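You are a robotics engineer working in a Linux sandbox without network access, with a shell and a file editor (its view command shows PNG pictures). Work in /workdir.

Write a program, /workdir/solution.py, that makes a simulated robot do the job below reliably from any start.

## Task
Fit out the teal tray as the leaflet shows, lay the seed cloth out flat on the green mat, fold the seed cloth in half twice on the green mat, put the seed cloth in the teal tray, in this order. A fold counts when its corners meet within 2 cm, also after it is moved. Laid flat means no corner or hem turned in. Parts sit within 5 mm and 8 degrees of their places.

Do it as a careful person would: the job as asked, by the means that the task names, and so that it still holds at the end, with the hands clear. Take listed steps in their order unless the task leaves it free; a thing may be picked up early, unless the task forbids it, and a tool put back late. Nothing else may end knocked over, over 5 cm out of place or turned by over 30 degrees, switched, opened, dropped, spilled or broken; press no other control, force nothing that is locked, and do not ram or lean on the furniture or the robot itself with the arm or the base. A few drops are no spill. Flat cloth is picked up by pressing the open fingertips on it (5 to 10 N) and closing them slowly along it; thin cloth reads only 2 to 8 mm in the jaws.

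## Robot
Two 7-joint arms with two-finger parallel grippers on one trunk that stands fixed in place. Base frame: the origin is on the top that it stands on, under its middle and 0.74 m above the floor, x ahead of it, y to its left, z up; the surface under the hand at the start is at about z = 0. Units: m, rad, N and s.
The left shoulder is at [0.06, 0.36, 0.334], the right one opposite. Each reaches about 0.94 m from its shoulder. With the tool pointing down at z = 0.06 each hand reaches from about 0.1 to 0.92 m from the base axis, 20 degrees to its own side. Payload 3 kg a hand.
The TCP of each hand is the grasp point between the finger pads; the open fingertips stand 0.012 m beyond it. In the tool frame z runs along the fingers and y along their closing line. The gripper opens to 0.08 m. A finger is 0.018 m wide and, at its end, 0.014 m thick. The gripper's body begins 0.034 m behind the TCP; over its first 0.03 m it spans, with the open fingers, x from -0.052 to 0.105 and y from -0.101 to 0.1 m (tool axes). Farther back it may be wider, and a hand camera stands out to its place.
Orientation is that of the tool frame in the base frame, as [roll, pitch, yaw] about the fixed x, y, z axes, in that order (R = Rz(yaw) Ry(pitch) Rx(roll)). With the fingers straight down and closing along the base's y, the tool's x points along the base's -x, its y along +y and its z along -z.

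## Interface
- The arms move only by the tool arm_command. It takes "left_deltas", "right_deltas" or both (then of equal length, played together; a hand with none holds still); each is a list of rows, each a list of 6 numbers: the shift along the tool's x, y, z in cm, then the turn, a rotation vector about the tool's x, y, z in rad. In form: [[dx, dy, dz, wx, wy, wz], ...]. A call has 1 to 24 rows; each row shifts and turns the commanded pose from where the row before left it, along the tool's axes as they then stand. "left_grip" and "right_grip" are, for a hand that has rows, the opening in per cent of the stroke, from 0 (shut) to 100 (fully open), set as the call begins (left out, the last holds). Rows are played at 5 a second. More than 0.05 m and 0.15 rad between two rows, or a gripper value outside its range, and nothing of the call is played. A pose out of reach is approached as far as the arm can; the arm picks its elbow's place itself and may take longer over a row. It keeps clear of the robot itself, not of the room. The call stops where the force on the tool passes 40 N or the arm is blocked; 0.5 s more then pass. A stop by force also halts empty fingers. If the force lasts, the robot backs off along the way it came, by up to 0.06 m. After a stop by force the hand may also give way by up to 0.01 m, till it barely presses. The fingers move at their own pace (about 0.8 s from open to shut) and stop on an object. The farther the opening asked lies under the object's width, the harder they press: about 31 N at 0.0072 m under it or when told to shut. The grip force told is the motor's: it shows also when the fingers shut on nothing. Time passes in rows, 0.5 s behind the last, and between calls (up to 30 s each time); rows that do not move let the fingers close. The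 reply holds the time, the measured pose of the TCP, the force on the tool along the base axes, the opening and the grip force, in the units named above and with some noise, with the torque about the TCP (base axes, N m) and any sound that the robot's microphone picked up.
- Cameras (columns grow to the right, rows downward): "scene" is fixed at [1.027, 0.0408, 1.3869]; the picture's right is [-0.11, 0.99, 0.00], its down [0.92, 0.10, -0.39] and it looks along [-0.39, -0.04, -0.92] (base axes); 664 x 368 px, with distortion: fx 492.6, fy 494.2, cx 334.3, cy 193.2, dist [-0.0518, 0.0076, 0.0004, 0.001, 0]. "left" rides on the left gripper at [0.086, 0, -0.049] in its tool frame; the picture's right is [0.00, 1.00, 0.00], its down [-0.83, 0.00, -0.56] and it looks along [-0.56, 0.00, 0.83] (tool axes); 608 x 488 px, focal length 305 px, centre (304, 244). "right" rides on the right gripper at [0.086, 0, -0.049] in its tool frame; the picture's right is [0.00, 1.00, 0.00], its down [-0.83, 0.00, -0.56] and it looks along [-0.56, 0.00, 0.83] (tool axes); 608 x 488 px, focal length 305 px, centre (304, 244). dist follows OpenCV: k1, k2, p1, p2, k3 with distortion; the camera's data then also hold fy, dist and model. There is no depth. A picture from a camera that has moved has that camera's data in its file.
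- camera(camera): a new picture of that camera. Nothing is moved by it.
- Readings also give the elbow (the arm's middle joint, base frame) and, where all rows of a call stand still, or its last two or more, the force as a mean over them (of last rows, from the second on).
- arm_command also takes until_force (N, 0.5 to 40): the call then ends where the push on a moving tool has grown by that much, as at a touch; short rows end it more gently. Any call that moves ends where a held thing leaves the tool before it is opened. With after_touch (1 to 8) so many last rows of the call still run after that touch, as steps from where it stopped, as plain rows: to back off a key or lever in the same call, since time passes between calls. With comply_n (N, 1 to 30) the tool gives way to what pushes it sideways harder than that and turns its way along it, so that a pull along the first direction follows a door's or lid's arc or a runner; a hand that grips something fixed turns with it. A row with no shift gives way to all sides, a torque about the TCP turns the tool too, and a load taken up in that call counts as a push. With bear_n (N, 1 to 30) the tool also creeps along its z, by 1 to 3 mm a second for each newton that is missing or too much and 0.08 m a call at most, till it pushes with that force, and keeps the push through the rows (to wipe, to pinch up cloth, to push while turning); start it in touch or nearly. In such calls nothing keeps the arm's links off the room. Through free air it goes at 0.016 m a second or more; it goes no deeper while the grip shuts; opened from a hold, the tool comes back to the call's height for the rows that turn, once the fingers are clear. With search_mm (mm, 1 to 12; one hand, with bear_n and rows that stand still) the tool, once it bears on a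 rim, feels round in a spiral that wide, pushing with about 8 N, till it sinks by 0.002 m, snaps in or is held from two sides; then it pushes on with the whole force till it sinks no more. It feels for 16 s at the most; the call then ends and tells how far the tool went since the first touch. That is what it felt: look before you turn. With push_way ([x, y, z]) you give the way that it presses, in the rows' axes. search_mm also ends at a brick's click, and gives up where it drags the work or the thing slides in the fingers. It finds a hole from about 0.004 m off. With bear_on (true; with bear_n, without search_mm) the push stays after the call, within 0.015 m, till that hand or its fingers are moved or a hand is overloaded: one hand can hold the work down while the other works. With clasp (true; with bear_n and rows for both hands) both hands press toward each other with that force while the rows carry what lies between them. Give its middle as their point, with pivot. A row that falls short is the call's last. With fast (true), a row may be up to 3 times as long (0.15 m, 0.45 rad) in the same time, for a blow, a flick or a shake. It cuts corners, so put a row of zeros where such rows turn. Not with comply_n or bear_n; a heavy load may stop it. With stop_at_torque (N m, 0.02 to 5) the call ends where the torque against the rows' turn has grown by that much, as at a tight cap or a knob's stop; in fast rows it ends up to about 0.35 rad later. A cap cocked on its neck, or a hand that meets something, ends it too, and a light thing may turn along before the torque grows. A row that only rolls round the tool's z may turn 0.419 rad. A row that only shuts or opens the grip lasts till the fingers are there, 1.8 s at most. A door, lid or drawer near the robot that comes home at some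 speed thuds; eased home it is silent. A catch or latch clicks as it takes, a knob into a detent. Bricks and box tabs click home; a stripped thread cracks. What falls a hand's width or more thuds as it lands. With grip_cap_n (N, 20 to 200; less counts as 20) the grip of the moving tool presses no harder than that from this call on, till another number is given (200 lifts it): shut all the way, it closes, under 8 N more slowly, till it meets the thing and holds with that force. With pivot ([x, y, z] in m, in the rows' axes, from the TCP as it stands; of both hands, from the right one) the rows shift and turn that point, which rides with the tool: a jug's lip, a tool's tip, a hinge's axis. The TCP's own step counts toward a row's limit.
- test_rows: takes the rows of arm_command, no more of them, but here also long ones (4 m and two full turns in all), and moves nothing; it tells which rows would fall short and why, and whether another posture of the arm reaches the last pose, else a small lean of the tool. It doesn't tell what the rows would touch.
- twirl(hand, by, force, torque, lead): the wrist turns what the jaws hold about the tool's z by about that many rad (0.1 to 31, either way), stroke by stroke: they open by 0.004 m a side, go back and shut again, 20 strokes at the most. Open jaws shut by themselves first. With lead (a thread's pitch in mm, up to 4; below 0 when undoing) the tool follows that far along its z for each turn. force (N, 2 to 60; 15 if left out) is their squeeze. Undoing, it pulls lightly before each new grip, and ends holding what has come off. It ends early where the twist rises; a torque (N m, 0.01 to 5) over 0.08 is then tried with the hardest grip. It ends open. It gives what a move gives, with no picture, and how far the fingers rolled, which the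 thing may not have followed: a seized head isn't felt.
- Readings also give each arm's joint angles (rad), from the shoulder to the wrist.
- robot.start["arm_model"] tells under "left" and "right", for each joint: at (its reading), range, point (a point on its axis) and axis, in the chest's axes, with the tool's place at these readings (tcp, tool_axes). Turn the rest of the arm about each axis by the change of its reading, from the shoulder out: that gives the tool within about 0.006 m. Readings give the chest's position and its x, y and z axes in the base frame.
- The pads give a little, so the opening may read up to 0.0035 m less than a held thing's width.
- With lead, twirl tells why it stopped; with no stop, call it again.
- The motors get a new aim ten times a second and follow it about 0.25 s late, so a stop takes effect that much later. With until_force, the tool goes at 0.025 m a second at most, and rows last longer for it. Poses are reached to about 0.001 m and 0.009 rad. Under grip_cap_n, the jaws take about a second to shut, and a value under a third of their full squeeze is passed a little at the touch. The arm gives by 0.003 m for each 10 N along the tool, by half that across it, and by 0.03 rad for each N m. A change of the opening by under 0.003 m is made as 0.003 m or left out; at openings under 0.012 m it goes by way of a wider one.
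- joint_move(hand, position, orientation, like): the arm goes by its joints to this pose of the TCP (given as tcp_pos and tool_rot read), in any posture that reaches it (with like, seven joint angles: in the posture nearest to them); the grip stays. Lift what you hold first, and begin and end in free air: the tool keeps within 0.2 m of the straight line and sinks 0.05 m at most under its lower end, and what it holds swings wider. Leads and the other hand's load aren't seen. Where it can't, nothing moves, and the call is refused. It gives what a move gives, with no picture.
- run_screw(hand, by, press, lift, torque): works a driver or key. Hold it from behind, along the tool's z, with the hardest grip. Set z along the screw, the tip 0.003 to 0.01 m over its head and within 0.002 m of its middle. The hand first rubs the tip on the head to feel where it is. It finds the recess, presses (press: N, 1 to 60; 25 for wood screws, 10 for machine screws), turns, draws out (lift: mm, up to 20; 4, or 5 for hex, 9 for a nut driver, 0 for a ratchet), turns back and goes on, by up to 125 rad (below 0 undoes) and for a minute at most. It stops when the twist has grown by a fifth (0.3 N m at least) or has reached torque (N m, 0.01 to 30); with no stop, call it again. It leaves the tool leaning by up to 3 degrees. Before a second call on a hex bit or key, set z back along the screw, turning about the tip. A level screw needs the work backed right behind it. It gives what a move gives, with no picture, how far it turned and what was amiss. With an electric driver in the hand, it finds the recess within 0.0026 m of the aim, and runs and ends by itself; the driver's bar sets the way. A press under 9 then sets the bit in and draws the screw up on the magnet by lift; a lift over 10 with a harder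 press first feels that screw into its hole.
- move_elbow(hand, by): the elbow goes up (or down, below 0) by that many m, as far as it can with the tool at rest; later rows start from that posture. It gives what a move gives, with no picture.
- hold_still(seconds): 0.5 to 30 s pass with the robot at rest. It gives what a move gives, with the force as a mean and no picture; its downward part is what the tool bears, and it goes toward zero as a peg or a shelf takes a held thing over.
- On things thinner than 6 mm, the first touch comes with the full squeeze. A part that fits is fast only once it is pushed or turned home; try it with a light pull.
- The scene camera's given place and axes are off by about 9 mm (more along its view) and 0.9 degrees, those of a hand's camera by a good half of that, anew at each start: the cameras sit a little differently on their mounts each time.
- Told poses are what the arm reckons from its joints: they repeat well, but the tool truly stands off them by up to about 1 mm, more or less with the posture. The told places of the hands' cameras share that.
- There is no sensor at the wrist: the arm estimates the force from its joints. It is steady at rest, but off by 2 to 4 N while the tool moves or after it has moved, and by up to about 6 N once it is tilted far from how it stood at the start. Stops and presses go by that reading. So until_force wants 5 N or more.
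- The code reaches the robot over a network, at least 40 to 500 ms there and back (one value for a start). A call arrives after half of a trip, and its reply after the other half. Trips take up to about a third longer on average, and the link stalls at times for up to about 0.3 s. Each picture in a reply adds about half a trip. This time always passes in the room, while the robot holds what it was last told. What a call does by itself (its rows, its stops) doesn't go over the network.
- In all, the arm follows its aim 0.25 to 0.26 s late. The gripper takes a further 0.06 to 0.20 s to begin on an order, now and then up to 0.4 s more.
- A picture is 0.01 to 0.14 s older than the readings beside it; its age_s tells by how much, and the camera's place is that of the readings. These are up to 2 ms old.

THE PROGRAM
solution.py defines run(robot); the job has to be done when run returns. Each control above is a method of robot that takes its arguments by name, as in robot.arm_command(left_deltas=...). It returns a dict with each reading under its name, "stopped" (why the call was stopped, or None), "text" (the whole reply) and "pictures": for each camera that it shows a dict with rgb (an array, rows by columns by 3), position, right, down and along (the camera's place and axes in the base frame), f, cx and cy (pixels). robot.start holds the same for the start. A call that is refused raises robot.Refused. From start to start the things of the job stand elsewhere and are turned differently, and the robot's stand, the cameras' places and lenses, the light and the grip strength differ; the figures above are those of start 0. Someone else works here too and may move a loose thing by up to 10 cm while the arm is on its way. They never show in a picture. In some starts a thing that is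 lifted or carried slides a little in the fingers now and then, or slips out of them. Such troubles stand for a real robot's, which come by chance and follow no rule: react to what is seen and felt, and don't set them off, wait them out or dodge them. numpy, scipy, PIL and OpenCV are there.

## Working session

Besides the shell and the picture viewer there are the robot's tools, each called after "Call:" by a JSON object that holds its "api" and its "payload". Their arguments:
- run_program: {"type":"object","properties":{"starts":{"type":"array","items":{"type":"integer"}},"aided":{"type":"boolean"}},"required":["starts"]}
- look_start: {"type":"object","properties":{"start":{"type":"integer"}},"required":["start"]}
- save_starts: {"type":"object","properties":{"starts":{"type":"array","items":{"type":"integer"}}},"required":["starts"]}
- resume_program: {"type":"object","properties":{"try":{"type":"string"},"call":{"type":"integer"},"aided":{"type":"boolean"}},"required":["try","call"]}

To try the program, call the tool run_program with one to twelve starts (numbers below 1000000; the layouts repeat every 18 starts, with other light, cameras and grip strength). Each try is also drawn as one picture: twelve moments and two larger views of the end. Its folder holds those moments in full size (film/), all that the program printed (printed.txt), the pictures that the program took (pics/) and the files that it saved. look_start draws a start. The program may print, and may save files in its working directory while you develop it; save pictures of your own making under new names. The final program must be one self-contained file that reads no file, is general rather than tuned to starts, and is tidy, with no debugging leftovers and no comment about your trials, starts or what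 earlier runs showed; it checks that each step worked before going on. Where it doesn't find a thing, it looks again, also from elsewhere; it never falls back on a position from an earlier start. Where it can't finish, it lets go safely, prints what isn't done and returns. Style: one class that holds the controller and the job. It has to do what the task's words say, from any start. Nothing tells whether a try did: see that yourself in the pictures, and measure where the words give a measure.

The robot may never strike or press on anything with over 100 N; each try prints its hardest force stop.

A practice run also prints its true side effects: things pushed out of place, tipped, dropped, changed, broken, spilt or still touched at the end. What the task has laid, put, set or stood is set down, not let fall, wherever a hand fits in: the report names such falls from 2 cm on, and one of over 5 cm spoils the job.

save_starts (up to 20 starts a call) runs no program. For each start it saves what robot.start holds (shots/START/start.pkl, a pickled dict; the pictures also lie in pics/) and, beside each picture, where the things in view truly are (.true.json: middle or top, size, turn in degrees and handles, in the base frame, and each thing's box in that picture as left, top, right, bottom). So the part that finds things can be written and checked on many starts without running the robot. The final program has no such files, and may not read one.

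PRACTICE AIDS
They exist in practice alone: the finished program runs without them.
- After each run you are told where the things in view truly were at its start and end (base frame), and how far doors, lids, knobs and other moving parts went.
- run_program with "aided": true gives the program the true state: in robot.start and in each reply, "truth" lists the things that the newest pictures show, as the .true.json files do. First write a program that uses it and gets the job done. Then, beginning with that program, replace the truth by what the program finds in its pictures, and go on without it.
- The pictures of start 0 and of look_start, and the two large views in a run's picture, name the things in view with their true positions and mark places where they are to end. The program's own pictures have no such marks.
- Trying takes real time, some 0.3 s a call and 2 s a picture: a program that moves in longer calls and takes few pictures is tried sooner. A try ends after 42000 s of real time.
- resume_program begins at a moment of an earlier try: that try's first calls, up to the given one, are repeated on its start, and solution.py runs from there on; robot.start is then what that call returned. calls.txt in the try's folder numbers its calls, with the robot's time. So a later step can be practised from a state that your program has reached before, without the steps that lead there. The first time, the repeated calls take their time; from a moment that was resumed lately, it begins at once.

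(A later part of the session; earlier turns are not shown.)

```bash
cd /workdir && cat src/g_cloth.py
```

```text
    # ------------------------------------------------------------ handling the cloth

    def watch_pose(self, hand):
        return camera_pose(self.mat[:2] + [0.0, 0.2 * SIDE[hand]], 0.41, -SIDE[hand] * np.pi / 2, -0.05)

    def rest_pose(self, hand):
        return pose(self.mat[:2] + [-0.05, 0.38 * SIDE[hand]], 0.3, -SIDE[hand] * np.pi / 2)

    def apart(self, hand, p=None):
        """A pose above a low one, and to the hand's own side of it: the way on which two hands pass each other."""
        p = self.aim[hand] if p is None else p
        return pose(p[:2] + [0.0, 0.1 * SIDE[hand]], 0.22, *p[3:]) if p[2] < 0.2 else p

    def see_cloth(self):
        self.move({hand: [self.apart(hand), self.watch_pose(hand)] for hand in HANDS}, opening=STROKE)
        self.views = [self.look(hand) for hand in HANDS]
        self.unwind()
        self.leaflet = locate_leaflet(self.views, self.mat) or self.leaflet
        edge = cloth_outline(self.views, self.mat, self.leaflet)
        if edge is None:
            raise Trouble("the cloth was not found")
        return edge

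    def can_press(self, hand, p, opening):
        on_table = np.abs(p[1] - self.mat[1]) < 0.2 and p[0] < self.mat[0] + 0.2
        return (on_table and in_reach(hand, p) and np.linalg.norm(p[:2] - shoulder(hand)) > STIFF_RANGE
                and self.room_at(p, opening) > 0.003)

    def can_pinch(self, grips):
        """Whether both hands can make their pinches at once."""
        gap = min(gap_between(*(grips[hand].stages[k][0] for hand in HANDS)) for k in (0, -1))
        return gap > 0.015 and all(self.can_press(hand, grip.pose, grip.opening) for hand, grip in grips.items())

    def grips_at(self, hand, edge, tip):
        """The ways in which a hand can pinch a tip of the cloth, each with a cost."""
        grips = []
        for sign in (1, -1):
            near, hem, far = edge[(tip.index + sign * np.array([4, 10, 22])) % len(edge)]
            inward = sign * left_of(unit(far - near))
            width = chord(edge, hem, inward)
            for yaw in heading(far - near) + np.pi * np.arange(-2, 3):
                grips.append((0.0, hem_grip(hem, inward, yaw) if width > 0.03 else
                              plain_grip(hem + inward * width / 2, yaw, edge)))
        for yaw in heading(tip.inward) + np.pi * np.arange(-2, 3):
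            grips.append((0.5 * (tip.angle > 75), plain_grip(tip.point + 0.022 * tip.inward, yaw, edge)))
        return [(cost + sum(0.6 for p in self.misses if np.linalg.norm((p - grip.pose)[:4] * [1, 1, 0, 0.03]) < 0.012), grip)
                for cost, grip in grips if self.can_press(hand, grip.pose, grip.opening)]

    def press(self, poses, force):
        """Bring the fingertips down from just above their poses until they press on the cloth."""
        self.move(poses, step=0.013)
        self.stay(poses, 6, bear_n=force)
        LOG('pressed', self)

    def gather(self, grips):
        """Press the open fingertips on the cloth, close them slowly along it and lift a little."""
        pressing = {hand: grip for hand, grip in grips.items() if not grip.astride}
        for hand in grips.keys() - pressing.keys():
            self.lower(hand, raised(grips[hand].pose, -0.0088), 0.008)
            for _, gap in grips[hand].stages[1:]:
                self.stay([hand], 1, opening=gap)
        if pressing:
            self.press({hand: grip.pose for hand, grip in pressing.items()}, PINCH_FORCE)
        for stage in zip(*(grip.stages[1:] for grip in pressing.values())):
            self.move({hand: pose(p, self.aim[hand][2], *p[3:]) for hand, (p, _) in zip(pressing, stage)}, step=0.0112, rest=1,
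                      bear_n=PINCH_FORCE, **{hand + "_grip": 100 * gap / STROKE for hand, (_, gap) in zip(pressing, stage)})
            jammed = [hand for hand in pressing if np.linalg.norm(self.force(hand)) > 25 or "limit" in (self.state["stopped"] or "")]
            if jammed:
                self.move({hand: raised(self.aim[hand], 0.003) for hand in jammed})
                break
        LOG('pinch', self)
        self.stay(grips, 2, opening=0.0)
        self.move({hand: raised(self.aim[hand], 0.015) for hand in grips}, opening=0.0, rest=1)
        LOG('lifted', self)

    def pinch(self, grips, least=0.0008, tries=1):
        """Pinch the cloth up with one hand or both; returns whether they hold enough of it.

        A hand that has no grip to make is taken out of the way.
        """
        paths = {hand: [self.rest_pose(hand)] * 2 for hand in HANDS}
        paths.update({hand: [self.apart(hand, grip.pose), raised(grip.pose, 0.12)] for hand, grip in grips.items()})
        self.move(paths)
        missed = grips
        for _ in range(tries):
            self.move({hand: raised(grip.pose, 0.025) for hand, grip in missed.items()}, rest=1,
                      **{hand + "_grip": 100 * grip.opening / STROKE for hand, grip in missed.items()})
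            if any(np.linalg.norm((self.aim[hand] - grip.pose)[:2]) > 0.006 for hand, grip in missed.items()):
                NOTE('   NOT THERE')
                break
            self.gather(missed)
            missed = {hand: grip for hand, grip in grips.items() if self.width(hand) < least}
            if not missed:
                return True
        self.misses += [grip.pose for grip in missed.values()]
        self.let_go(grips)
        return False

    def let_go(self, hands, lift=0.1):
        self.stay(hands, 1, opening=0.03)
        self.move({hand: raised(self.aim[hand], lift) for hand in hands}, rest=1)

    def sweep(self, hem, outward):
        """Smooth a hem out to a point: one finger pins the cloth while the opening jaws slide the other over it."""
        options = [(abs(yaw - self.aim[hand][3]) + 8 * np.linalg.norm(hem - self.aim[hand][:2]), hand, stroke_to(hem, outward, yaw))
                   for hand in HANDS for yaw in heading(outward) + np.pi * np.arange(-2.5, 3)]
        options = [(cost, hand, stroke) for cost, hand, stroke in options if all(self.can_press(hand, *stage) for stage in stroke)]
        if not options:
            NOTE('   no sweep', hem, outward)
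            return
        _, hand, stroke = min(options, key=lambda option: option[0])
        start = stroke[0][0]
        self.rise([OTHER[hand]])
        self.move({OTHER[hand]: self.rest_pose(OTHER[hand])})
        self.move({hand: [pose(self.aim[hand], max(self.aim[hand][2], 0.12), *self.aim[hand][3:]), raised(start, 0.1), raised(start, 0.035)]}, opening=0.0)
        self.press({hand: raised(start, 0.009)}, 6)
        for p, opening in stroke[1:]:
            self.move({hand: pose(p, self.aim[hand][2], *p[3:])}, step=0.0135, rest=1, opening=opening, bear_n=6)
        LOG('swept', self, [hand])
        self.move({hand: raised(self.aim[hand], 0.04)}, rest=1)

    def stroke_corners(self, corners, facing):
        """Glide the fingertips out over both corners of a hem, which lays them down if they stand up."""
        facing = hem_of(corners, facing).facing
        strokes = {}
        for hand, corner in zip(HANDS, sorted(end_of(corners, way(facing)), key=lambda corner: -corner[1])):
            aside = SIDE[hand] * np.sign(np.cos(facing)) * left_of(way(facing))
            yaw = wrap(facing + SIDE[hand] * np.pi / 2) - SIDE[hand] * np.pi / 2
            for pitch in (0.0, 0.07, 0.15):
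                end = pose(corner - 0.005 * way(facing) - (GLIDE_OPENING / 2 + 0.011) * aside, GLIDE_HEIGHT + 0.009 * pitch, yaw, pitch)
                start = shifted(raised(end, 0.007), -0.04 * way(facing) - 0.012 * aside)
                if all(in_reach(hand, p) and self.room_at(p, GLIDE_OPENING) > 0.003 for p in (start, end)):
                    strokes[hand] = [self.apart(hand, start), raised(start, 0.1), raised(start, 0.015), start, end]
                    break
        together = len(strokes) == 2 and gap_between(*(strokes[hand][1] for hand in HANDS)) > 0.015
        NOTE('   stroke', list(strokes), together)
        for hands in [HANDS] if together else [[hand] for hand in strokes]:
            self.move({hand: [self.apart(hand)] + (strokes[hand][:3] if hand in hands else [self.rest_pose(hand)] * 3)
                       for hand in HANDS}, opening=GLIDE_OPENING, rest=1)
            self.move({hand: strokes[hand][3:] for hand in hands}, step=0.005, until_force=7)
            LOG('stroked', self)
            self.move({hand: raised(self.aim[hand], 0.1) for hand in hands}, step=0.025)

    # ------------------------------------------------------------ laying the cloth flat

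    def choose_tip(self, edge):
        """The grip for one hand on the tip that sticks out most."""
        options = [(cost - 12 * np.linalg.norm(tip.point - edge.mean(0)) - 4 * tip.point[0] + 0.01 * tip.angle
                    + 0.4 * (way(grip.pose[3]) @ tip.inward < 0) + 0.1 * abs(grip.pose[3] + SIDE[hand] * 2.3)
                    - 6 * SIDE[hand] * self.mat[1], hand, grip)
                   for tip in cloth_tips(edge) for hand in HANDS for cost, grip in self.grips_at(hand, edge, tip)]
        if not options:
            raise Trouble("no part of the cloth can be reached")
        _, hand, grip = min(options, key=lambda option: option[0])
        return {hand: grip}

    def choose_pair(self, edge, held):
        """The grips for both hands on the most promising two tips, or None."""
        pairs = [(pair_worth(edge, a, b, held), a, b) for a, b in combinations(cloth_tips(edge), 2)]
        best, choice = 0.25, None
        for worth, a, b in sorted(pairs, key=lambda pair: -pair[0]):
            for on_left, on_right in ((a, b), (b, a)) if worth > best else ():
                swing = wrap(np.pi / 2 - heading(on_left.point - on_right.point))
                for (cost_l, left), (cost_r, right) in product(self.grips_at("left", edge, on_left),
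                                                               self.grips_at("right", edge, on_right)):
                    askew = abs(left.pose[3] + swing + np.pi / 2) + abs(right.pose[3] + swing - np.pi / 2)
                    score = worth - 0.3 * (cost_l + cost_r) - 0.07 * askew - 0.03 * abs(swing)
                    if score > best and abs(swing) < 2.0 and self.can_pinch({"left": left, "right": right}):
                        best, choice = score, {"left": left, "right": right}
        return choice

    def whole_hem(self, shape):
        """The grips for both hands near the ends of a straight hem of full length, or None."""
        options = []
        for k, order, insets in product(range(4), (1, -1), product((0.02, 0.035, 0.05, 0.065), repeat=2)):
            along, length = unit(shape.sides[k]), shape.lengths[k]
            swing = wrap(np.pi / 2 - heading(order * along))
            askew = np.abs(unit(shape.sides[[k - 1, (k + 1) % 4]]) @ along).sum()
            if abs(length - CLOTH) < 0.018 and shape.dents[k][0] < 0.02 and askew < 0.45 and abs(swing) < 2.0:
                grips = {hand: hem_grip(shape.corners[k] + (length / 2 + order * SIDE[hand] * (length / 2 - inset)) * along,
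                                        left_of(along), -swing - SIDE[hand] * np.pi / 2) for hand, inset in zip(HANDS, insets)}
                options.append((askew + 0.2 * abs(swing) + 5 * sum(insets), grips))
        return next((grips for _, grips in sorted(options, key=lambda option: option[0]) if self.can_pinch(grips)), None)

    def trail(self, hand):
        """Let the cloth hang from one hand, and trail it across the mat; returns where it was let go."""
        side, mat = SIDE[hand], self.mat[:2]
        yaw = -side * 2.6
        self.move({OTHER[hand]: self.rest_pose(OTHER[hand])})
        start, end = mat + [0.18, 0.16 * side], mat + [-0.08, -0.15 * side]
        self.carry({hand: [raised(self.aim[hand], 0.04), pose(mat, 0.3, yaw), leaning(start, 0.43, yaw, 0.25)]}, rest=3)
        self.carry({hand: [pose(end + 0.15 * (start - end), 0.05, yaw), pose(end, 0.028, -side * np.pi)]}, step=0.03)
        self.let_go([hand])
        return [end]

    def spread(self):
        """Let the cloth hang taut between both hands, and draw it on to the mat; returns where it was let go.

        It is drawn in over the table's edge, which keeps the trailing hem from tucking under.
        """
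        left, right = self.aim["left"], self.aim["right"]
        middle, span = (left[:2] + right[:2]) / 2, np.linalg.norm(left[:2] - right[:2])
        start = heading(left - right)
        swing = wrap(np.pi / 2 - start)
        askew = {hand: np.clip(self.aim[hand][3] + swing + SIDE[hand] * np.pi / 2, -1.5, 1.5) for hand in HANDS}

        def line(ahead, z, width, share, lean=0.0):
            return {hand: leaning(self.mat[:2] + [ahead, SIDE[hand] * width / 2], z,
                                  share * askew[hand] - SIDE[hand] * np.pi / 2, lean) for hand in HANDS}

        share = next((k for k in (1.0, 0.7, 0.4) if gap_between(*line(0.0, 0.4, span, k).values()) > 0.03), 0.0)
        top = line(0.03, 0.38, span, share)
        self.carry({hand: [pose(middle + k * (self.mat[:2] + [0.03, 0.0] - middle) + SIDE[hand] * span / 2 * way(start + k * swing),
                                0.03 + 0.35 * k ** 0.7, self.aim[hand][3] + k * (top[hand][3] - self.aim[hand][3]))
                           for k in (0.03, 0.25, 0.5, 0.75, 1.0)] for hand in HANDS})
        LOG('up', self)
        self.carry(line(0.03, 0.38, 1.4 * CLOTH, share), step=0.01, until_force=5)
        LOG('stretched', self)
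        span = min(self.aim["left"][1] - self.aim["right"][1] - 0.005, CLOTH + 0.015)
        ends = product(np.arange(-0.105 if span < CLOTH else -0.045, -0.04, 0.005), (0.0, -0.15, -0.3))
        end, lean = next(((ahead, lean) for ahead, lean in ends
                          if min(map(self.room_at, line(ahead, 0.018, span, share, lean).values())) > 0.008), (-0.04, 0.0))
        self.carry(line(0.25, 0.34, span, share, 0.35), step=0.025, rest=2)
        self.carry({hand: [line(ahead, z, span, share, tilt)[hand]
                           for ahead, z, tilt in ((0.25, 0.24, 0.35), (0.2, 0.17, 0.35), (end + 0.06, 0.045, 0.0))]
                    for hand in HANDS}, step=0.025)
        self.carry(line(end, 0.018, span, share, lean), step=0.015)
        LOG('laid', self)
        held = [self.aim[hand][:2] for hand in HANDS]
        self.let_go(HANDS, 0.13)
        return held

    def smooth(self, edge):
        """Sweep out the rolled hems and corners of an open cloth, as long as that helps; returns its outline after that."""
        tried, areas, stroked = [], [], False
        while True:
            shape = shape_of(edge)
            if not stroked and is_open(shape) and shape.area > 0.94:
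                SHOW(self, edge, {}, 'V[open]')
                for facing in (np.pi, 0.0):
                    self.stroke_corners(hem_crossings(edge), facing)
                edge, stroked = self.see_cloth(), True
                continue
            areas.append(shape.area)
            flaws = [(hem, outward) for hem, outward in flaws_of(shape)
                     if not any(np.linalg.norm(hem - old) < 0.06 and outward @ old_way > 0.9 for old, old_way in tried)]
            in_vain = len(areas) > SWEEPS or (len(areas) > 4 and areas[-1] < areas[-5] + 0.01)
            if in_vain or not flaws or not is_open(shape) or lies_flat(shape):
                return edge
            SHOW(self, edge, {'left': stroke_to(*flaws[0], heading(flaws[0][1]) + np.pi / 2)[-1][0]}, 'sweep')
            tried.append(flaws[0])
            self.sweep(*flaws[0])
            edge = self.see_cloth()

    def lay_flat(self):
        """Open the cloth out pass by pass; returns its outline once it lies flat.

        A cloth whose front left corner curls up is turned over, since the folds leave that corner free on top.
        """
        held, areas, turns = [], [], 0
        for passes in range(PASSES):
            edge = self.smooth(self.see_cloth())
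            shape = shape_of(edge)
            if lies_flat(shape, np.interp(passes, (8, PASSES), (0.01, 0.018))):
                SHOW(self, edge, {}, 'FLAT %.1f' % (1000 * curl_of(self.views, self.mat, self.leaflet)))
                if curl_of(self.views, self.mat, self.leaflet) < 0.0033 or turns == 3:
                    return edge
                areas, turns = [], turns + 1
            areas.append(shape.area)
            stuck = len(areas) > 7 or (len(areas) > 3 and max(areas[-4:]) < min(0.65, areas[-4] + 0.05))
            grips = self.whole_hem(shape) if shape.area > 0.7 and not stuck and not self.misses else None
            grips = grips or (self.choose_pair(edge, held) if shape.area > 0.19 and not stuck else None)
            grips = grips or self.choose_tip(edge)
            SHOW(self, edge, {h: g.pose for h, g in grips.items()})
            if not self.pinch(grips):
                continue
            self.misses = []
            try:
                held = self.spread() if len(grips) == 2 else self.trail(*grips)
            except Trouble:
                LOG('slip', self)
                held = self.recover_cloth()
            if len(held) < 2:
                areas = []
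        raise Trouble("the cloth would not lie flat")

    def recover_cloth(self):
        """After a slip or a stop, trail the cloth out with a hand that still holds it, or at least set it down on the mat."""
        holding = [hand for hand in HANDS if self.holds(hand) and self.width(hand) < 0.02]
        if holding:
            hand = min(holding, key=self.width)
            self.stay([OTHER[hand]], 1, opening=STROKE)
            with suppress(Trouble):
                return self.trail(hand)
            self.set_down(hand)
        self.let_go(HANDS)
        return []

    # ------------------------------------------------------------ folding the cloth

    def fold_once(self, edge):
        """Lift the cloth by both ends of its middle line till the halves hang together, and draw it on to the mat.

        Where the cloth is out of square, the line is turned to bring its corners nearer together.
        Returns whether the hands got hold of it.
        """
        corners = hem_crossings(edge)
        left, right = (hem_of(corners, SIDE[hand] * np.pi / 2).middle for hand in HANDS)
        middle, line = (left + right) / 2, heading(left - right) + 0.7 * skew_of(edge) / CLOTH
        reach = (edge[np.abs(cross(way(line), edge - middle)) < 0.015] - middle) @ way(line)
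        middle = middle + (reach.max() + reach.min()) / 2 * way(line)
        span = np.ptp(reach) - 0.04

        def through(*stops):
            return {hand: [leaning(self.mat[:2] + [ahead, SIDE[hand] * span / 2], z, -SIDE[hand] * np.pi / 2, lean)
                           for ahead, z, lean in stops] for hand in HANDS}

        grips = {hand: plain_grip(middle + SIDE[hand] * span / 2 * way(line), line - np.pi * (hand == "left")) for hand in HANDS}
        SHOW(self, edge, {h: g.pose for h, g in grips.items()}, 'fold')
        if not self.can_pinch(grips):
            raise Trouble("the cloth lies out of reach for the first fold")
        if not self.pinch(grips, tries=3):
            return False
        CN(self, 'pinched')
        self.carry({hand: raised(self.aim[hand], 0.06) for hand in HANDS}, step=0.015)
        self.carry(through((0.12, 0.2, 0.0), (0.25, 0.19, 0.3), (0.25, 0.11, 0.3)), step=0.02, rest=2)
        CN(self, 'up')
        self.carry(through((0.2, 0.075, 0.3), (0.02, 0.035, 0.0), (-0.03, 0.022, 0.0)), step=0.015)
        CN(self, 'laid')
        self.let_go(HANDS)
        return True

    def take_ridge(self, edge):
        """Get hold of the once folded cloth at both ends of its middle line; returns whether that worked.

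        The left hand raises the middle of the spine. Both layers then stand up together in a ridge,
        which the right hand takes from its sides, without pressing on the table.
        """
        spine, hems = (hem_of(hem_crossings(edge), facing).middle for facing in (np.pi, 0.0))
        line = heading(hems - spine)
        grip = plain_grip(spine + 0.011 * way(line), line, pitch=0.36)
        for pitch in (0.5, 0.45, 0.4, 0.35):
            astride = pose(spine + 0.122 * way(line), 0.029, line + np.pi, pitch)
            if in_reach("right", astride):
                break
        SHOW(self, edge, {'left': grip.pose, 'right': astride}, 'fold')
        if not (self.can_press("left", grip.pose, grip.opening) and in_reach("right", astride)):
            raise Trouble("the cloth lies out of reach for the second fold")
        if not self.pinch({"left": grip}, tries=3):
            return False
        self.carry({"left": pose(grip.pose, 0.07, line, 0.5)}, step=0.01, rest=1)
        self.move({"right": [self.apart("right", astride), backed(astride, 0.1), backed(astride, 0.035)]}, opening=RIDGE_OPENING, rest=1)
        self.move({"right": astride}, step=0.012, rest=1)
        HEMV(self, 'astride')
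        for gap in closing(RIDGE_OPENING)[1:]:
            self.stay(["right"], 2, opening=gap)
        LOG('lifted', self); HEMV(self, 'pinched')
        if self.width("right") < FOUR_LAYERS:
            self.let_go(["right"])
            self.move({"left": grip.pose}, step=0.015)
            self.let_go(["left"])
            return False
        return True

    def fold_again(self, edge):
        """Lift the folded cloth by its middle line, turn it and draw it on to the mat; returns whether the hands got hold of it."""
        if not self.take_ridge(edge):
            return False
        left, right = self.aim["left"], self.aim["right"]
        middle, span, turn = (left + right)[:2] / 2, np.linalg.norm((left - right)[:3]) - 0.001, left[3] + np.pi / 2

        def both(point, z, yaw=0.0, lean=0.0, lying=0.0):
            poses = {hand: leaning(point + SIDE[hand] * span / 2 * left_of(way(yaw)), z, yaw - SIDE[hand] * np.pi / 2, lean)
                     + [0, 0, 0, 0, pitch, 0] for hand, pitch in zip(HANDS, (0.38, 0.3))}
            poses["left"][:3] += RIDGE_DEPTH * np.array([-lying, 0.0, 1 - lying])
            return poses

        def through(*stops):
            return {hand: [both(*stop)[hand] for stop in stops] for hand in HANDS}

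        def ahead(by):
            return self.mat[:2] + [by, 0.0]

        self.carry(through((middle, 0.065, turn), (middle, 0.175, turn)), step=0.014, rest=1)
        self.carry(through(*((middle + k * (ahead(0.12) - middle), 0.175, (1 - k) * turn) for k in np.linspace(0, 1, 9)[1:])),
                   step=0.02, rest=3)
        FULL(self, 'turned', 'right')
        self.carry(through((ahead(0.275), 0.175, 0.0, 0.3), (ahead(0.275), 0.095, 0.0, 0.3)), step=0.02, rest=2)
        self.carry(through((ahead(0.2), 0.065, 0.0, 0.3, 0.3), (ahead(0.08), 0.035, 0.0, 0.2, 0.8), (ahead(0.03), 0.027, 0.0, 0.15, 1.0)),
                   step=0.015)
        LOG('laid', self); CN(self, 'laid')
        self.let_go(HANDS)
        return True

    def fold(self, edge):
        """Fold the flat cloth twice, so that its middle ends as the rear left corner; returns its outline."""
        NOTE('   skew %.1f' % (1000 * skew_of(edge)))
        for folds, make in ((1, self.fold_once), (2, self.fold_again)):
            for _ in range(GIVE_UP):
                made = make(edge)
                edge = self.see_cloth()
                CN(self, 'FOLDED' if made else 'MISSED', 0, False)
                if made or not (lies_flat(shape_of(edge), 0.018) or is_folded(edge, 1)):
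                    break
            if not is_folded(edge, folds):
                SHOW(self, edge, {}, 'BAD')
                raise Trouble("a fold did not come out square")
        return edge

    # ------------------------------------------------------------ putting the cloth in the tray

    def take_stack(self):
        """Take the folded cloth by its closed corner, which points to the left and the rear."""
        for _ in range(GIVE_UP):
            edge = self.see_cloth()
            corners = hem_crossings(edge)
            corner = corners[np.argmax(corners @ way(2.0))]
            inward = unit(corners.mean(0) - corner)
            grip = plain_grip(corner + 0.02 * inward, heading(inward), edge, opening=WIDE_OPENING)
            SHOW(self, edge, {'left': grip.pose}, 'take')
            if self.room_at(grip.pose, grip.opening) > 0.003 and self.pinch({"left": grip}, 0.002):
                return
        raise Trouble("the folded cloth could not be picked up")

    def stow(self):
        """Draw the folded cloth over the rim and into the tray, its closed corner first; returns its outline there.

        The hand leans over the cloth, which keeps the layers from rising in a cone and shifting.
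        """
        def in_tray(x, y, z, yaw, roll=0.0):
            return beside(self.tray, (x, y), z) + [0, 0, 0, yaw, -0.6, roll]

        for _ in range(GIVE_UP):
            self.see_tray("left")
            self.take_stack()
            CN(self, 'taken')
            self.carry({"left": [raised(self.aim["left"], 0.01), in_tray(0.06, -0.16, 0.054, -1.5)]}, step=0.015, rest=1)
            if self.tray_stayed("left"):
                break
            self.let_go(["left"])
        else:
            raise Trouble("the tray would not stay in its place")
        CN(self, 'near', 0, False)
        self.carry({"left": [in_tray(0.08, -0.07, 0.054, -1.55), in_tray(0.06, -0.022, 0.051, -1.3),
                             in_tray(0.01, 0.021, 0.05, -1.0, -0.05), in_tray(-0.055, 0.062, 0.05, -0.55, -0.15)]}, step=0.015, rest=1)
        LOG('stowed', self, ['left']); CN(self, 'stowed')
        self.let_go(["left"])
        edge = self.see_cloth_in_tray()
        CN(self, 'END', 0, False); self._views = self._views[-1:] * 2; SHOW(self, edge, {}, 'end', 0.25)
        if edge is None or np.abs((edge - self.tray[:2]) @ turned(self.tray[3])[:2, :2]).max() > TRAY[0] / 2 - 0.008:
            raise Trouble("the cloth does not lie within the tray")
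        NOTE('   in tray', is_folded(edge, 2), np.round(1000 * (hem_crossings(edge) - self.tray[:2]) @ turned(self.tray[3])[:2, :2]).tolist())
        return edge

    def see_cloth_in_tray(self):
        """The outline of what lies of the cloth over the tray, or None."""
        self.move({"left": self.aim["left"]}, opening=STROKE)
        self.see_tray("left")
        self.travel("left", camera_pose(beside(self.tray, (0.0, 0.02), 0.0), 0.3, self.tray[3] - np.pi / 2, -0.3))
        return outline_in_tray(self.look("left"), self.tray)

    def unfold(self):
        """Take the cloth by its top layer, wherever it lies, and trail it out on the mat."""
        if any(0.0008 < self.width(hand) < 0.02 for hand in HANDS) and self.recover_cloth():
            return
        for attempt in range(GIVE_UP):
            edge = self.see_cloth_in_tray()
            if edge is not None and area_of(edge) > 0.012:
                seat = min(SLOTS[1:3], key=lambda slot: abs(slot + 0.026 - cross(way(self.tray[3]), edge.mean(0) - self.tray[:2])))
                hand, place = "left", beside(self.tray, (0.04 - 0.02 * attempt, seat), 0.0)
                grip = plain_grip(place, self.tray[3] - np.pi / 2)
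                grip.pose[2] += TRAY_FLOOR + LATH[2] + 0.006
            else:
                edge = self.see_cloth()
                corner = edge[np.argmax(edge @ way(-np.pi / 4))]
                hand, place = "right", corner + (0.04 + 0.015 * attempt) * unit(edge.mean(0) - corner)
                grip = plain_grip(place, np.pi / 2)
                if not self.can_press(hand, grip.pose, grip.opening):
                    return
            if self.pinch({hand: grip}):
                self.move({hand: raised(self.aim[hand], 0.2)}, step=0.025)
                self.recover_cloth()
                return
```

```bash
cd /workdir && cat src/d_cloth_vision.py
```

```text
# ---------------------------------------------------------------- the cloth

def pale_mask(rgb, bright):
    """Cream cloth and paper, as against the grey table, the mat, wood and the tray."""
    red, blue = chroma(rgb, 1.0)
    return ((cv2.GaussianBlur(rgb[..., 0], (0, 0), 1.0) > bright) | (blue - red > 0.07)) & (blue - red < 0.34) & (red < 0.08)


def locate_leaflet(views, mat):
    """The line of the leaflet's foot, as its outward normal and its distance along that, or None."""
    grid = table_grid(mat[:2] + [-0.36, -0.26], mat[:2] + [-0.08, 0.26], 0.002)
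    falls = []
    for view in views:
        light = hide_fingers(view, np.log(cv2.GaussianBlur(view.rgb[..., 0], (0, 0), 1.0) + 4))
        light = sample(light, project(view, at(grid, 0.0)), np.nan)
        falls.append(np.clip((light[:-4] - light[4:]) / 0.15, -1, 1))
    fall = np.nan_to_num(np.fmin.reduce(falls))
    points = grid[2:-2]
    off_mat_edge = np.abs((points - mat[:2]) @ way(mat[2]) + mat[3] / 2) > 0.007
    points, fall = points[(fall > 0.3) & off_mat_edge], fall[(fall > 0.3) & off_mat_edge]
    lines = []
    for angle in np.radians(np.arange(-35, 35.1, 0.5)):
        votes = np.convolve(np.histogram(points @ way(angle), 250, (0.1, 0.6), weights=fall)[0], np.ones(4), "same")
        lines.append((votes.max(), angle, 0.104 + 0.002 * votes.argmax()))
    votes, angle, depth = max(lines)
    return SimpleNamespace(normal=way(angle), depth=depth) if votes > 200 else None


def cloth_outline(views, mat, leaflet):
    """The outline of the cloth on the table, anticlockwise in 2 mm steps, or None."""
    grid = table_grid(mat[:2] - [0.26, 0.32], mat[:2] + [0.22, 0.32], 0.001)
    on_mat = np.abs((grid - mat[:2]) @ turned(mat[2])[:2, :2]).max(-1) < mat[3] / 2 - 0.003
    maps = []
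    for view in views:
        pixels = project(view, at(grid, 0.002))
        smooth = cv2.GaussianBlur(view.rgb, (0, 0), 0.7)
        redness = hide_fingers(view, (smooth[..., 0] + 4) / (smooth[..., 1] + 4))
        over_mat = np.clip((sample(redness, pixels, np.nan) - 0.80) / 0.24, 0, 1)
        light = np.median(np.append(sample(smooth[..., 0], pixels)[on_mat & (over_mat > 0.9)], 255.0))
        over_table = sample(hide_fingers(view, pale_mask(view.rgb, 0.88 * light)), pixels, np.nan)
        maps.append(np.where(on_mat, over_mat, over_table))
    maps = np.array(maps)
    cloth = (np.nan_to_num(maps, nan=1.0).min(0) > 0.5) & np.isfinite(maps).any(0)
    if leaflet is not None:
        cloth &= grid @ leaflet.normal > leaflet.depth + 0.004
    cloth = cv2.morphologyEx(cloth.astype(np.uint8), cv2.MORPH_CLOSE, np.ones((3, 3)))
    cloth = cv2.morphologyEx(cloth, cv2.MORPH_OPEN, np.ones((4, 4)), anchor=(1, 1))
    count, labels = cv2.connectedComponents(cloth)
    if count < 2:
        return None
    return evened(contour_of(labels == 1 + np.bincount(labels[on_mat], minlength=count)[1:].argmax(), grid))


def outline_in_tray(view, tray):
    """The outline of the cloth as far as it lies over the tray, or None."""
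    grid = table_grid(tray[:2] - 0.16, tray[:2] + 0.16, 0.001)
    red, blue = chroma(view.rgb, 0.8)
    pale = sample(hide_fingers(view, (blue - red > -0.2) & (blue - red < 0.45)), project(view, at(grid, 0.022))) > 0.5
    pale &= covered(grid - tray[:2], tray[3], TRAY - 0.004, 0.001) > 0.5
    return evened(contour_of(cv2.morphologyEx(pale.astype(np.uint8), cv2.MORPH_OPEN, np.ones((9, 9))), grid))


def evened(edge):
    """A contour made smooth and anticlockwise, in 2 mm steps, or None if it is too small for the cloth."""
    if edge is None or abs(area_of(edge)) < 0.002:
        return None
    edge = edge if area_of(edge) > 0 else edge[::-1]
    edge = np.mean([np.roll(edge, k, 0) for k in (-1, 0, 1)], 0)
    run = np.append(0, np.cumsum(np.linalg.norm(np.roll(edge, -1, 0) - edge, axis=1)))
    steps = np.linspace(0, run[-1], round(run[-1] / 0.002), endpoint=False)
    return np.column_stack([np.interp(steps, run, np.append(edge[:, k], edge[0, k])) for k in (0, 1)])


def inner_angles(edge, span):
    ahead, behind = np.roll(edge, -span, 0) - edge, np.roll(edge, span, 0) - edge
    return np.degrees(np.arctan2(cross(ahead, behind), (ahead * behind).sum(1)) % (2 * np.pi))


def cloth_tips(edge):
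    """The outline's pointed places, each with how much it looks like a free corner of the cloth."""
    fine, coarse = inner_angles(edge, 8), inner_angles(edge, 17)
    mean = 0.6 * fine + 0.4 * coarse
    lowest = np.min([np.roll(mean, k) for k in range(-9, 10)], 0)
    tips = []
    for k in np.flatnonzero((mean <= lowest) & (mean < 158)):
        inward = unit(unit(edge[(k + 14) % len(edge)] - edge[k]) + unit(edge[k - 14] - edge[k]))
        square = np.exp(-((fine[k] - 96) / 16) ** 2 - ((coarse[k] - 92) / 13) ** 2)
        sharp = 0.45 / (1 + np.exp((min(fine[k], coarse[k]) - 100) / 8))
        tips.append(SimpleNamespace(index=k, point=edge[k], inward=inward, angle=mean[k],
                                    corner=max(square, sharp, 0.03)))
    return tips


def hem_between(edge, a, b):
    """How far the outline strays from the straight line between two of its tips."""
    if (b.index - a.index) % len(edge) > len(edge) / 2:
        a, b = b, a
    part = np.roll(edge, -a.index, 0)[:(b.index - a.index) % len(edge) + 1]
    return np.abs(cross(unit(b.point - a.point), part - a.point)).max()


def four_corners(edge):
    """The corners of a roughly rectangular outline, anticlockwise."""
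    turn = np.radians(cv2.minAreaRect(edge.astype(np.float32))[2])
    return np.array([edge[np.argmax(edge @ way(turn + (k + 0.5) * np.pi / 2))] for k in range(4)])


def hem_crossings(edge):
    """Where the straight lines of a rectangular outline's sides cross; unlike its corners, these don't curl."""
    corners, lines = four_corners(edge), []
    for a, b in zip(corners, np.roll(corners, -1, 0)):
        off = edge - (a + b) / 2
        side = edge[(np.abs(off @ unit(b - a)) < 0.42 * np.linalg.norm(b - a)) & (np.abs(cross(unit(b - a), off)) < 0.025)]
        *along, x, y = cv2.fitLine(1000 * np.vstack([a, side, b]).astype(np.float32), cv2.DIST_HUBER, 0, 0.01, 0.001).ravel()
        lines.append([*left_of(along), left_of(along) @ [x, y] / 1000])
    pairs = np.stack([np.roll(lines, 1, 0), lines], 1)
    return np.linalg.solve(pairs[..., :2], pairs[..., 2:])[..., 0]


def shape_of(edge):
    """An outline as a quadrangle: its corners, their angles, its sides and the deepest dent in each."""
    corners = four_corners(edge)
    places = [np.argmin(np.linalg.norm(edge - corner, axis=1)) for corner in corners]
    sides = np.roll(corners, -1, 0) - corners
    dents = []
    for place, following, side in zip(places, np.roll(places, -1), sides):
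        part = np.roll(edge, -place, 0)[:(following - place) % len(edge) + 1]
        depths = cross(unit(side), part - part[0])
        dents.append((depths.max(), part[depths.argmax()]))
    return SimpleNamespace(corners=corners, angles=inner_angles(edge, 8)[places], sides=sides,
                           lengths=np.linalg.norm(sides, axis=1), dents=dents, area=area_of(edge) / CLOTH ** 2)


def is_open(shape):
    return shape.area > 0.82 and shape.lengths.min() > CLOTH - 0.075 and max(depth for depth, _ in shape.dents) < 0.04


def lies_flat(shape, slack=0.01):
    return (shape.area > 0.97 and shape.lengths.min() > CLOTH - slack and shape.angles.max() < 118
            and max(depth for depth, _ in shape.dents) < 0.009)


def curl_of(views, mat, leaflet):
    """How much farther out the flat cloth's front left corner seems from the right than from the left: about half its height."""
    edges = [cloth_outline([view], mat, leaflet) for view in views]
    return np.inf if any(edge is None for edge in edges) else np.diff([(edge @ way(np.pi / 4)).max() for edge in edges])[0]


def is_folded(edge, folds):
    """Whether an outline is that of the cloth folded squarely in half, once or twice."""
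    sides = np.sort(cv2.minAreaRect(1000 * edge.astype(np.float32))[1]) / 1000
    excess = sides - CLOTH / np.array([2, folds])
    NOTE('   box', np.round(sides * 1000), round(area_of(edge) / sides.prod(), 3))
    return -0.014 < excess.min() and excess.max() < 0.005 + 0.013 * folds and area_of(edge) > (0.94 - 0.01 * folds) * sides.prod()


def bluntness(edge):
    """How much is missing from the twice folded cloth's front right corner: a sign of how far its own corners lie apart."""
    corners = hem_crossings(edge)
    corner = corners[np.argmax(corners @ way(-np.pi / 4))]
    NOTE('   blunt %.1f' % (1000 * ((corner - edge) @ unit(corner - corners.mean(0))).min()))
    return ((corner - edge) @ unit(corner - corners.mean(0))).min()


def flaws_of(shape):
    """Where an open cloth falls short of its square: the points that its hems should reach, each with the way out."""
    flaws = []
    for k, (corner, side, length, (depth, dent)) in enumerate(zip(shape.corners, shape.sides, shape.lengths, shape.dents)):
        along, lack = unit(side), min(CLOTH - length, 0.02)
        inward = left_of(along)
        if shape.angles[k] > 114:
            outward = unit(unit(shape.sides[k - 1]) - along)
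            flaws.append((0, corner + 0.012 * outward, outward))
        if lack > 0.01:
            flaws += [(1, corner + 0.018 * inward - lack * along, -along), (1, corner + side + 0.018 * inward + lack * along, along)]
        if depth > 0.007:
            flaws.append((2, dent - depth * inward, -inward))
    return [flaw[1:] for flaw in sorted(flaws, key=lambda flaw: (flaw[0], flaw[2][0]))]


def end_of(corners, direction):
    """The two corners that lie farthest in a direction, the left one first."""
    pair = corners[np.argsort(corners @ direction)[2:]]
    return pair[np.argsort(-pair @ left_of(direction))]


def hem_of(corners, facing):
    """The side of a quadrangle that faces about one way: its middle, its length and the way it truly faces."""
    left, right = end_of(corners, way(facing))
    return SimpleNamespace(middle=(left + right) / 2, length=np.linalg.norm(left - right),
                           facing=facing + wrap(heading(left - right) - np.pi / 2 - facing))


def skew_of(edge):
    """How far the front hem of a flat cloth lies to the left of its rear hem."""
    front, left, rear, right = (hem_of(hem_crossings(edge), k * np.pi / 2).middle for k in range(4))
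    return (front - rear) @ unit(left - right)


def encloses(edge, point):
    return cv2.pointPolygonTest(edge.astype(np.float32), (float(point[0]), float(point[1])), False) >= 0


def chord(edge, point, direction):
    """How far the cloth reaches from a point of its outline, up to 6 cm."""
    return next((d for d in np.arange(0.008, 0.06, 0.002) if not encloses(edge, point + d * direction)), 0.06)


def pair_worth(edge, a, b, held):
    """How much stretching the cloth between two tips promises, given where it was last let go.

    The best is two neighbouring corners. Next come the two ends of a long roll, which are opposite
    corners and let the other two hang out, and then a corner and a far point of its hem. The tip
    that trailed last is a corner, and the line to it from a single held point a diagonal.
    """
    span = np.linalg.norm(a.point - b.point)
    if span > 1.15 * CLOTH and area_of(edge) < 0.5 * CLOTH ** 2 and len(held) < 2:
        return 1.0
    if not 0.13 < span < 1.07 * CLOTH:
        return 0.0
    corner, was_held, aside = [a.corner, b.corner], [False, False], 1.0
    if len(held):
        away = np.linalg.norm(edge - held[0], axis=1) if len(held) == 1 else np.abs(cross(unit(held[0] - held[1]), edge - held[1]))
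        for k, tip in enumerate((a, b)):
            trailing = np.clip(1 - (away.max() - away[tip.index]) / 0.06, 0, 1)
            was_held[k] = away[tip.index] < 0.045
            corner[k] = 0.6 * corner[k] if was_held[k] else max(corner[k], 0.9 * trailing * (tip.angle < 125))
        if len(held) == 1:
            axis = unit(edge[away.argmax()] - held[0])
            aside = np.clip(max(abs(cross(axis, tip.point - held[0])) for tip in (a, b)) / 0.08, 0.1, 1)
    straight = np.exp(-(hem_between(edge, a, b) / 0.018) ** 2)
    neighbours = corner[0] * corner[1] * np.exp(-((span - CLOTH) / 0.05) ** 2)
    worth = min(span / CLOTH, 1) * (0.25 + max(corner)) * (0.55 + 0.45 * straight) + neighbours + 0.3 * min(corner)
    return worth * aside * (0.3 if all(was_held) else 1.0)
```

```bash
cd /workdir && cat src/e_class.py; cat dev/build.sh dev/mk.sh dev/ed.py; ls dev
```

```text
# ---------------------------------------------------------------- room for the hands

def hand_points(p):
    """Points on the hand's body and camera at a pose."""
    local = [np.array(list(product(*(np.linspace(a, b, n) for a, b, n in zip(low, high, counts)))))
             for (low, high), counts in zip(HAND_BOXES, ((3, 9, 3), (7, 3, 3)))]
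    return p[:3] + np.vstack(local) @ tool_axes(p).T


def finger_points(p, opening):
    """Points on the ends of the two fingers at a pose."""
    spans = [sign * (opening / 2 + thick) for sign in (-1, 1) for thick in (0.0, 0.007, 0.014)]
    return p[:3] + np.array(list(product((-0.009, 0.0, 0.009), spans, (TIP,)))) @ tool_axes(p).T


def beyond_box(points, place, size):
    """Roughly how far points are beside an upright box."""
    return (np.abs((points[:, :2] - place[:2]) @ turned(place[3])[:2, :2]) - np.array(size[:2]) / 2).max(1)


def shoulder(hand):
    return np.array([0.06, 0.36 * SIDE[hand]])


def arm_of(hand, p):
    """From the shoulder to the wrist, as seen from above."""
    return p[:2] - 0.3 * tool_axes(p)[:2, 2] - shoulder(hand)


def in_reach(hand, p, margin=0.3):
    """Whether the wrist gets to a pose, and the last joint is in range there."""
    arm = arm_of(hand, p)
    twist = SIDE[hand] * (p[3] - heading(arm))
    return REACH[0] < np.linalg.norm(arm) < REACH[1] and -3.64 + margin < twist < 2.07 - margin


def label_hand(*places):
    """The hand, and its pitch, that reaches a standing label most easily at some places."""
    return min((max(abs(np.linalg.norm(arm_of(hand, pose(p, 0.0, p[3], lean))) - 0.54) for p in places) + 0.1 * abs(lean), hand, lean)
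               for hand in HANDS for lean in (-0.2, -0.1, 0.0, 0.1, 0.2))[1:]


def gap_between(left, right):
    """Roughly the least room between the two hands and forearms."""
    hands, arms = [], []
    for hand, p in zip(HANDS, (left, right)):
        hands.append(hand_points(p))
        wrist = p[:3] - 0.31 * tool_axes(p)[:, 2]
        back = shoulder(hand) - wrist[:2]
        rise = np.interp(np.linalg.norm(back), (0.35, 0.6, 0.8), (1.3, 0.6, 0.15))
        forearm = [wrist + at(unit(back) * d, rise * max(d - 0.09, 0.0)) for d in np.linspace(0, 0.33, 12)]
        housing = wrist + at(0.088 * unit(back) + 0.055 * left_of(unit(back)), 0.0)
        arms.append(np.vstack([np.linspace(p[:3] - 0.13 * tool_axes(p)[:, 2], wrist, 7), forearm, housing]))

    def least(a, b):
        return np.linalg.norm(a[:, None] - b, axis=-1).min()

    return min(least(*hands) - 0.005, least(*arms) - 0.115,
               least(hands[0], arms[1]) - 0.06, least(hands[1], arms[0]) - 0.06)


def tilt(side, yaw, thickness, opening):
    """The roll that has the fingertip on one side so much higher than the other."""
    return np.sign(cross(way(yaw), side)) * thickness / (max(opening, 0.016) + 0.014)


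def closing(opening):
    """The openings by which the jaws close slowly."""
    return [*np.linspace(opening, 0.0055, round(opening / 0.009) + 1), 0.0]


def hem_grip(hem, inward, yaw):
    """A pinch across a hem: one fingertip stays on the cloth while the other scrapes the hem up to it."""
    stages = [(pose(hem + (HEM_DEPTH - gap / 2) * inward, TIP + 0.01, yaw), gap) for gap in closing(HEM_OPENING)]
    return SimpleNamespace(pose=stages[0][0], opening=HEM_OPENING, stages=stages, astride=False)


def plain_grip(point, yaw, edge=None, pitch=0.0, opening=HEM_OPENING):
    """A pinch that gathers the cloth from both sides; it is astride where both fingertips stand beside the cloth."""
    p = pose(point, TIP + 0.01, yaw, pitch)
    astride = edge is not None and not any(encloses(edge, tip) for tip in finger_points(p, opening + 0.006))
    return SimpleNamespace(pose=p, opening=opening, stages=[(p, gap) for gap in closing(opening)], astride=astride)


def stroke_to(hem, outward, yaw):
    """The poses of a stroke out over a hem, each with its opening.

    The inner fingertip stays where it is, and the outer one glides a layer higher.
    """
    return [(pose(hem + (opening / 2 - SWEEP_DEPTH) * outward, TIP + 0.003, yaw, 0.0, tilt(outward, yaw, 0.0026, opening)), opening)
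            for opening in np.linspace(0.0, STROKE, 4)]


class Trouble(Exception):
    """A step of the job did not work."""


class SproutingTrayJob:
    """The controller and the job."""

    def __init__(self, robot):
        self.robot = robot
        self.state = robot.start
        self.aim = {hand: np.zeros(6) for hand in HANDS}
        self.aim = {hand: self.measured(hand) for hand in HANDS}
        self.gains = {hand: np.ones(3, np.float32) for hand in HANDS}
        self.mounts = {hand: np.zeros(6) for hand in HANDS}
        self.mat = self.leaflet = self.tray = self.board = self.label = self.clearance = None
        self.laths = []
        self.views = []
        self.misses = []
        self.done = 0

    # ------------------------------------------------------------ motion

    def measured(self, hand):
        axes = Rotation.from_euler("xyz", self.state[hand + "_tool_rot"]).as_matrix()
        pitch, roll, yaw = Rotation.from_matrix(axes @ FLIP).as_euler("yxz")
        p = self.state[hand + "_tcp_pos"]
        return pose(p, p[2], self.aim[hand][3] + wrap(yaw - self.aim[hand][3]), -pitch, roll)

    def width(self, hand):
        return self.state[hand + "_gripper_width"]

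    def force(self, hand):
        return np.array(self.state.get(hand + "_mean force", self.state[hand + "_force"]))

    def move(self, paths, step=0.045, opening=None, rest=0, **options):
        """Move hands together through their poses; returns why they were stopped, if they were.

        Cloth that settles in the jaws stops a call as if it had left them; the move then goes on.
        """
        if opening is not None:
            options.update({hand + "_grip": float(np.clip(100 * opening / STROKE, 0, 100)) for hand in paths})
        for _ in range(GIVE_UP):
            paths = self.play(in_steps({hand: np.vstack([self.aim[hand], path]) for hand, path in paths.items()}, step), rest, options)
            if "left the tool" not in (self.state["stopped"] or "") or not all(map(self.holds, paths)):
                break
        return self.state["stopped"]

    def play(self, lines, rest, options):
        """Play lines of poses row by row; returns what is left of them after a stop."""
        rows = {hand: [self.row(a, b) for a, b in zip(line, line[1:])] + [[0.0] * 6] * rest for hand, line in lines.items()}
        last = len(next(iter(lines.values()))) - 1
        for first in range(0, last + rest, ROWS):
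            self.state = self.robot.arm_command(**{hand + "_deltas": rows[hand][first:first + ROWS] for hand in lines}, **options)
            end, settled = min(first + ROWS, last), rest and first + ROWS > last
            for hand, line in lines.items():
                reached = self.measured(hand)
                astray = np.linalg.norm((reached - line[end])[:3]) > (0.002 if settled else 0.008)
                self.aim[hand] = reached if astray or self.state["stopped"] or "bear_n" in options else line[end]
            offs = np.max([np.linalg.norm((line - self.aim[hand])[:, :3], axis=1) for hand, line in lines.items()], 0)
            if self.state["stopped"] or offs[end] > 0.03:
                end = min(first + offs[min(first, last):end + 1].argmin() + 1, last)
                break
        return {hand: line[end:] for hand, line in lines.items()}

    @staticmethod
    def row(start, end):
        axes = tool_axes(start)
        turn = Rotation.from_matrix(axes.T @ tool_axes(end)).as_rotvec()
        return [float(v) for v in (*(100 * (end - start)[:3] @ axes), *turn)]

    def holds(self, hand):
        return self.width(hand) > 0.0008

    def carry(self, paths, **options):
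        """Move hands that hold something, and go no further if they lose it, are stopped or fall short."""
        stopped = self.move(paths, **options)
        if not all(map(self.holds, paths)):
            raise Trouble("what was held slipped from the fingers")
        short = max(np.linalg.norm((np.atleast_2d(path)[-1] - self.aim[hand])[:3]) for hand, path in paths.items())
        if (stopped or short > 0.02) and "until_force" not in options:
            raise Trouble(stopped or "a hand could not get to its place")

    def stay(self, hands, rows=1, **options):
        return self.move({hand: self.aim[hand] for hand in hands}, rest=rows - 1, **options)

    def unwind(self):
        """Bring raised arms that have wound themselves round at the shoulder or the wrist back to their plain posture."""
        for hand, now in self.aim.items():
            joints = self.state[hand + "_joint angles"]
            wound = (abs(joints[2]) > 0.55 and now[2] > 0.16) or (abs(joints[4]) > 1.6 and now[2] > 0.15)
            for p in (now, pose((0.5, 0.4 * SIDE[hand]), 0.33, now[3])) if wound else ():
                out = SIDE[hand] * heading(arm_of(hand, p))
                with suppress(self.robot.Refused):
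                    self.state = self.robot.joint_move(
                        hand=hand, position=p[:3].tolist(), like=[-out, 0.0, 0.0, 2.2, 0.0, 1.0, SIDE[hand] * p[3] - out],
                        orientation=Rotation.from_matrix(tool_axes(p)).as_euler("xyz").tolist())
                    self.aim[hand] = p
                if abs(self.state[hand + "_joint angles"][4]) < 1.6:
                    break

    def look(self, hand):
        return self.corrected(make_view(self.robot.camera(camera=hand)["pictures"][hand], hand, self.width(hand)))

    def corrected(self, view):
        view.rgb = np.where(view.rgb.min(-1, keepdims=True) > 250, view.rgb, view.rgb * self.gains[view.hand])
        return remounted(view, self.mounts[view.hand])

    def boxes(self, skip=None):
        """The rigid things on the table, as places and sizes of boxes that stand on it."""
        boxes = [(lath, (*LATH[:2], lath_ends(lath)[:, 2].max() + LATH[2] / 2)) for lath in self.laths if lath is not skip]
        if self.board is not None:
            boxes += [(self.board, BOARD)] + [(beside(self.board, (x, 0.0), 0.0), (0.008, BOARD[1], 0.016)) for x in RIBS]
            boxes.append((beside(self.board, HOLDER, 0.0), (0.01, 0.022, 0.028)))
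        if self.tray is not None:
            boxes += [(self.tray, (*TRAY[:2], TRAY_FLOOR)), (beside(self.tray, POCKET, 0.0), (0.014, 0.026, 0.034))]
            for sign in (-1, 1):
                boxes += [(beside(self.tray, (0.113 * sign, 0.0), 0.0), (0.004, *TRAY[1:])),
                          (beside(self.tray, (0.0, 0.113 * sign), 0.0), (TRAY[0], 0.004, TRAY[2]))]
        if self.label is not None and self.label is not skip:
            boxes.append((self.label, (0.01, PLATE[1], self.label[2] + PLATE[2] / 2)))
        return boxes

    def room_at(self, p, opening=None, skip=None):
        """The least room between a hand and the rigid things; its fingers count if an opening is given."""
        points = hand_points(p) if opening is None else np.vstack([hand_points(p), finger_points(p, opening)])
        rooms = [points[:, 1].min() - (self.mat[1] - 0.65)]
        if self.leaflet is not None:
            ahead = points[:, :2] @ self.leaflet.normal - self.leaflet.depth + 0.48 * points[:, 2]
            aside = np.abs(points[:, 1] - self.mat[1]) - 0.28
            rooms.append(np.max([0.9 * ahead, aside, points[:, 2] - 0.27], 0).min())
        rooms += [np.maximum(beyond_box(points, place, size), points[:, 2] - size[2]).min() for place, size in self.boxes(skip)]
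        return min(rooms)

    # ------------------------------------------------------------ finding the way about

    def survey(self):
        """Find the mat, and calibrate both cameras on its edges."""
        for x, aside, z in ((0.44, 0.24, 0.40), (0.5, 0.18, 0.45), (0.42, 0.32, 0.45)):
            self.move({hand: camera_pose((x, aside * SIDE[hand]), z, 0.0, -0.3) for hand in HANDS}, opening=STROKE)
            views = [self.look(hand) for hand in HANDS]
            mat = locate_mat(views)
            if mat is not None:
                break
        else:
            raise Trouble("the green mat was not found")
        for ahead, aside, z, yaw in ((0.0, 0.26, 0.27, 1.57), (0.15, 0.2, 0.32, 2.6)):
            self.move({hand: camera_pose(mat[:2] + [ahead, aside * SIDE[hand]], z, -yaw * SIDE[hand], -0.1)
                       for hand in HANDS})
            views += [self.look(hand) for hand in HANDS]
        self.gains, self.mounts, self.mat = calibrate(views, mat)

#!/bin/bash
# build.sh runner [show.pkl]
cd /workdir; cat src/*.py dev/dbg.py > solution.py
if [ -n "$2" ]; then python3 - "$2" >> solution.py <<'P'
import sys,pickle,base64
d=pickle.load(open(sys.argv[1],'rb')); d.pop('edge',None)
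print('_STATE = %r'%base64.b64encode(pickle.dumps(d)))
P
fi
cat dev/$1.py >> solution.py; python3 -m py_compile solution.py; date
#!/bin/bash
# mk.sh state.pkl 'statement'
cd /workdir; (cat dev/g2.py; printf '\ndef run(robot):\n    job = RESUME(robot)\n    try:\n        %s\n    except Trouble as e:\n        NOTE("TROUBLE", e)\n' "$2") > dev/a1.py; dev/build.sh a1 $1
def sub(f, a, b):
    s = open(f).read(); assert s.count(a) == 1, (f, a, s.count(a)); open(f, 'w').write(s.replace(a, b))
def between(f, a, b, new):
    s = open(f).read(); assert s.count(a) == 1, (f, a, s.count(a)); i = s.index(a); j = len(s) if b is None else s.index(b, i + 1)
    open(f, 'w').write(s[:i] + new + s[j:])
A, B, C, D, E, F, G = ['/workdir/src/' + n + '.py' for n in ('a_head', 'b_vision', 'c_parts_vision', 'd_cloth_vision', 'e_class', 'f_parts', 'g_cloth')]
DBG = '/workdir/dev/dbg.py'
H = '/workdir/src/h_job.py'
a1.py
a1_run.py
a2.py
base.py
build.sh
cal006.pkl
callof.py
dbg.py
ed.py
final.py
flap.py
fold2.py
g2.py
last.sh
mk.sh
mkset.py
mont.py
old
pt.py
pv.py
r_all.py
r_cloth.py
r_cloth2.py
r_drop.py
r_flat.py
r_hem.py
r_hem2.py
r_parts.py
r_pinch.py
r_twice.py
see.sh
st.py
stow.py
sum.sh
sv.sh
t_as.py
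t_att.py
t_cal.py
t_cl.py
t_cut.py
t_edge.py
t_f1.py
t_f2.py
t_f3.py
t_find.py
t_force.py
t_g.py
t_gap.py
t_hand.py
t_label.py
t_m.py
t_off.py
t_pair.py
t_parts.py
t_pass.py
t_pk.py
t_pk2.py
t_pk3.py
t_r.py
t_rid.py
t_shear.py
t_shear2.py
t_size.py
t_sp.py
t_sw.py
t_v.py
tools.py
```

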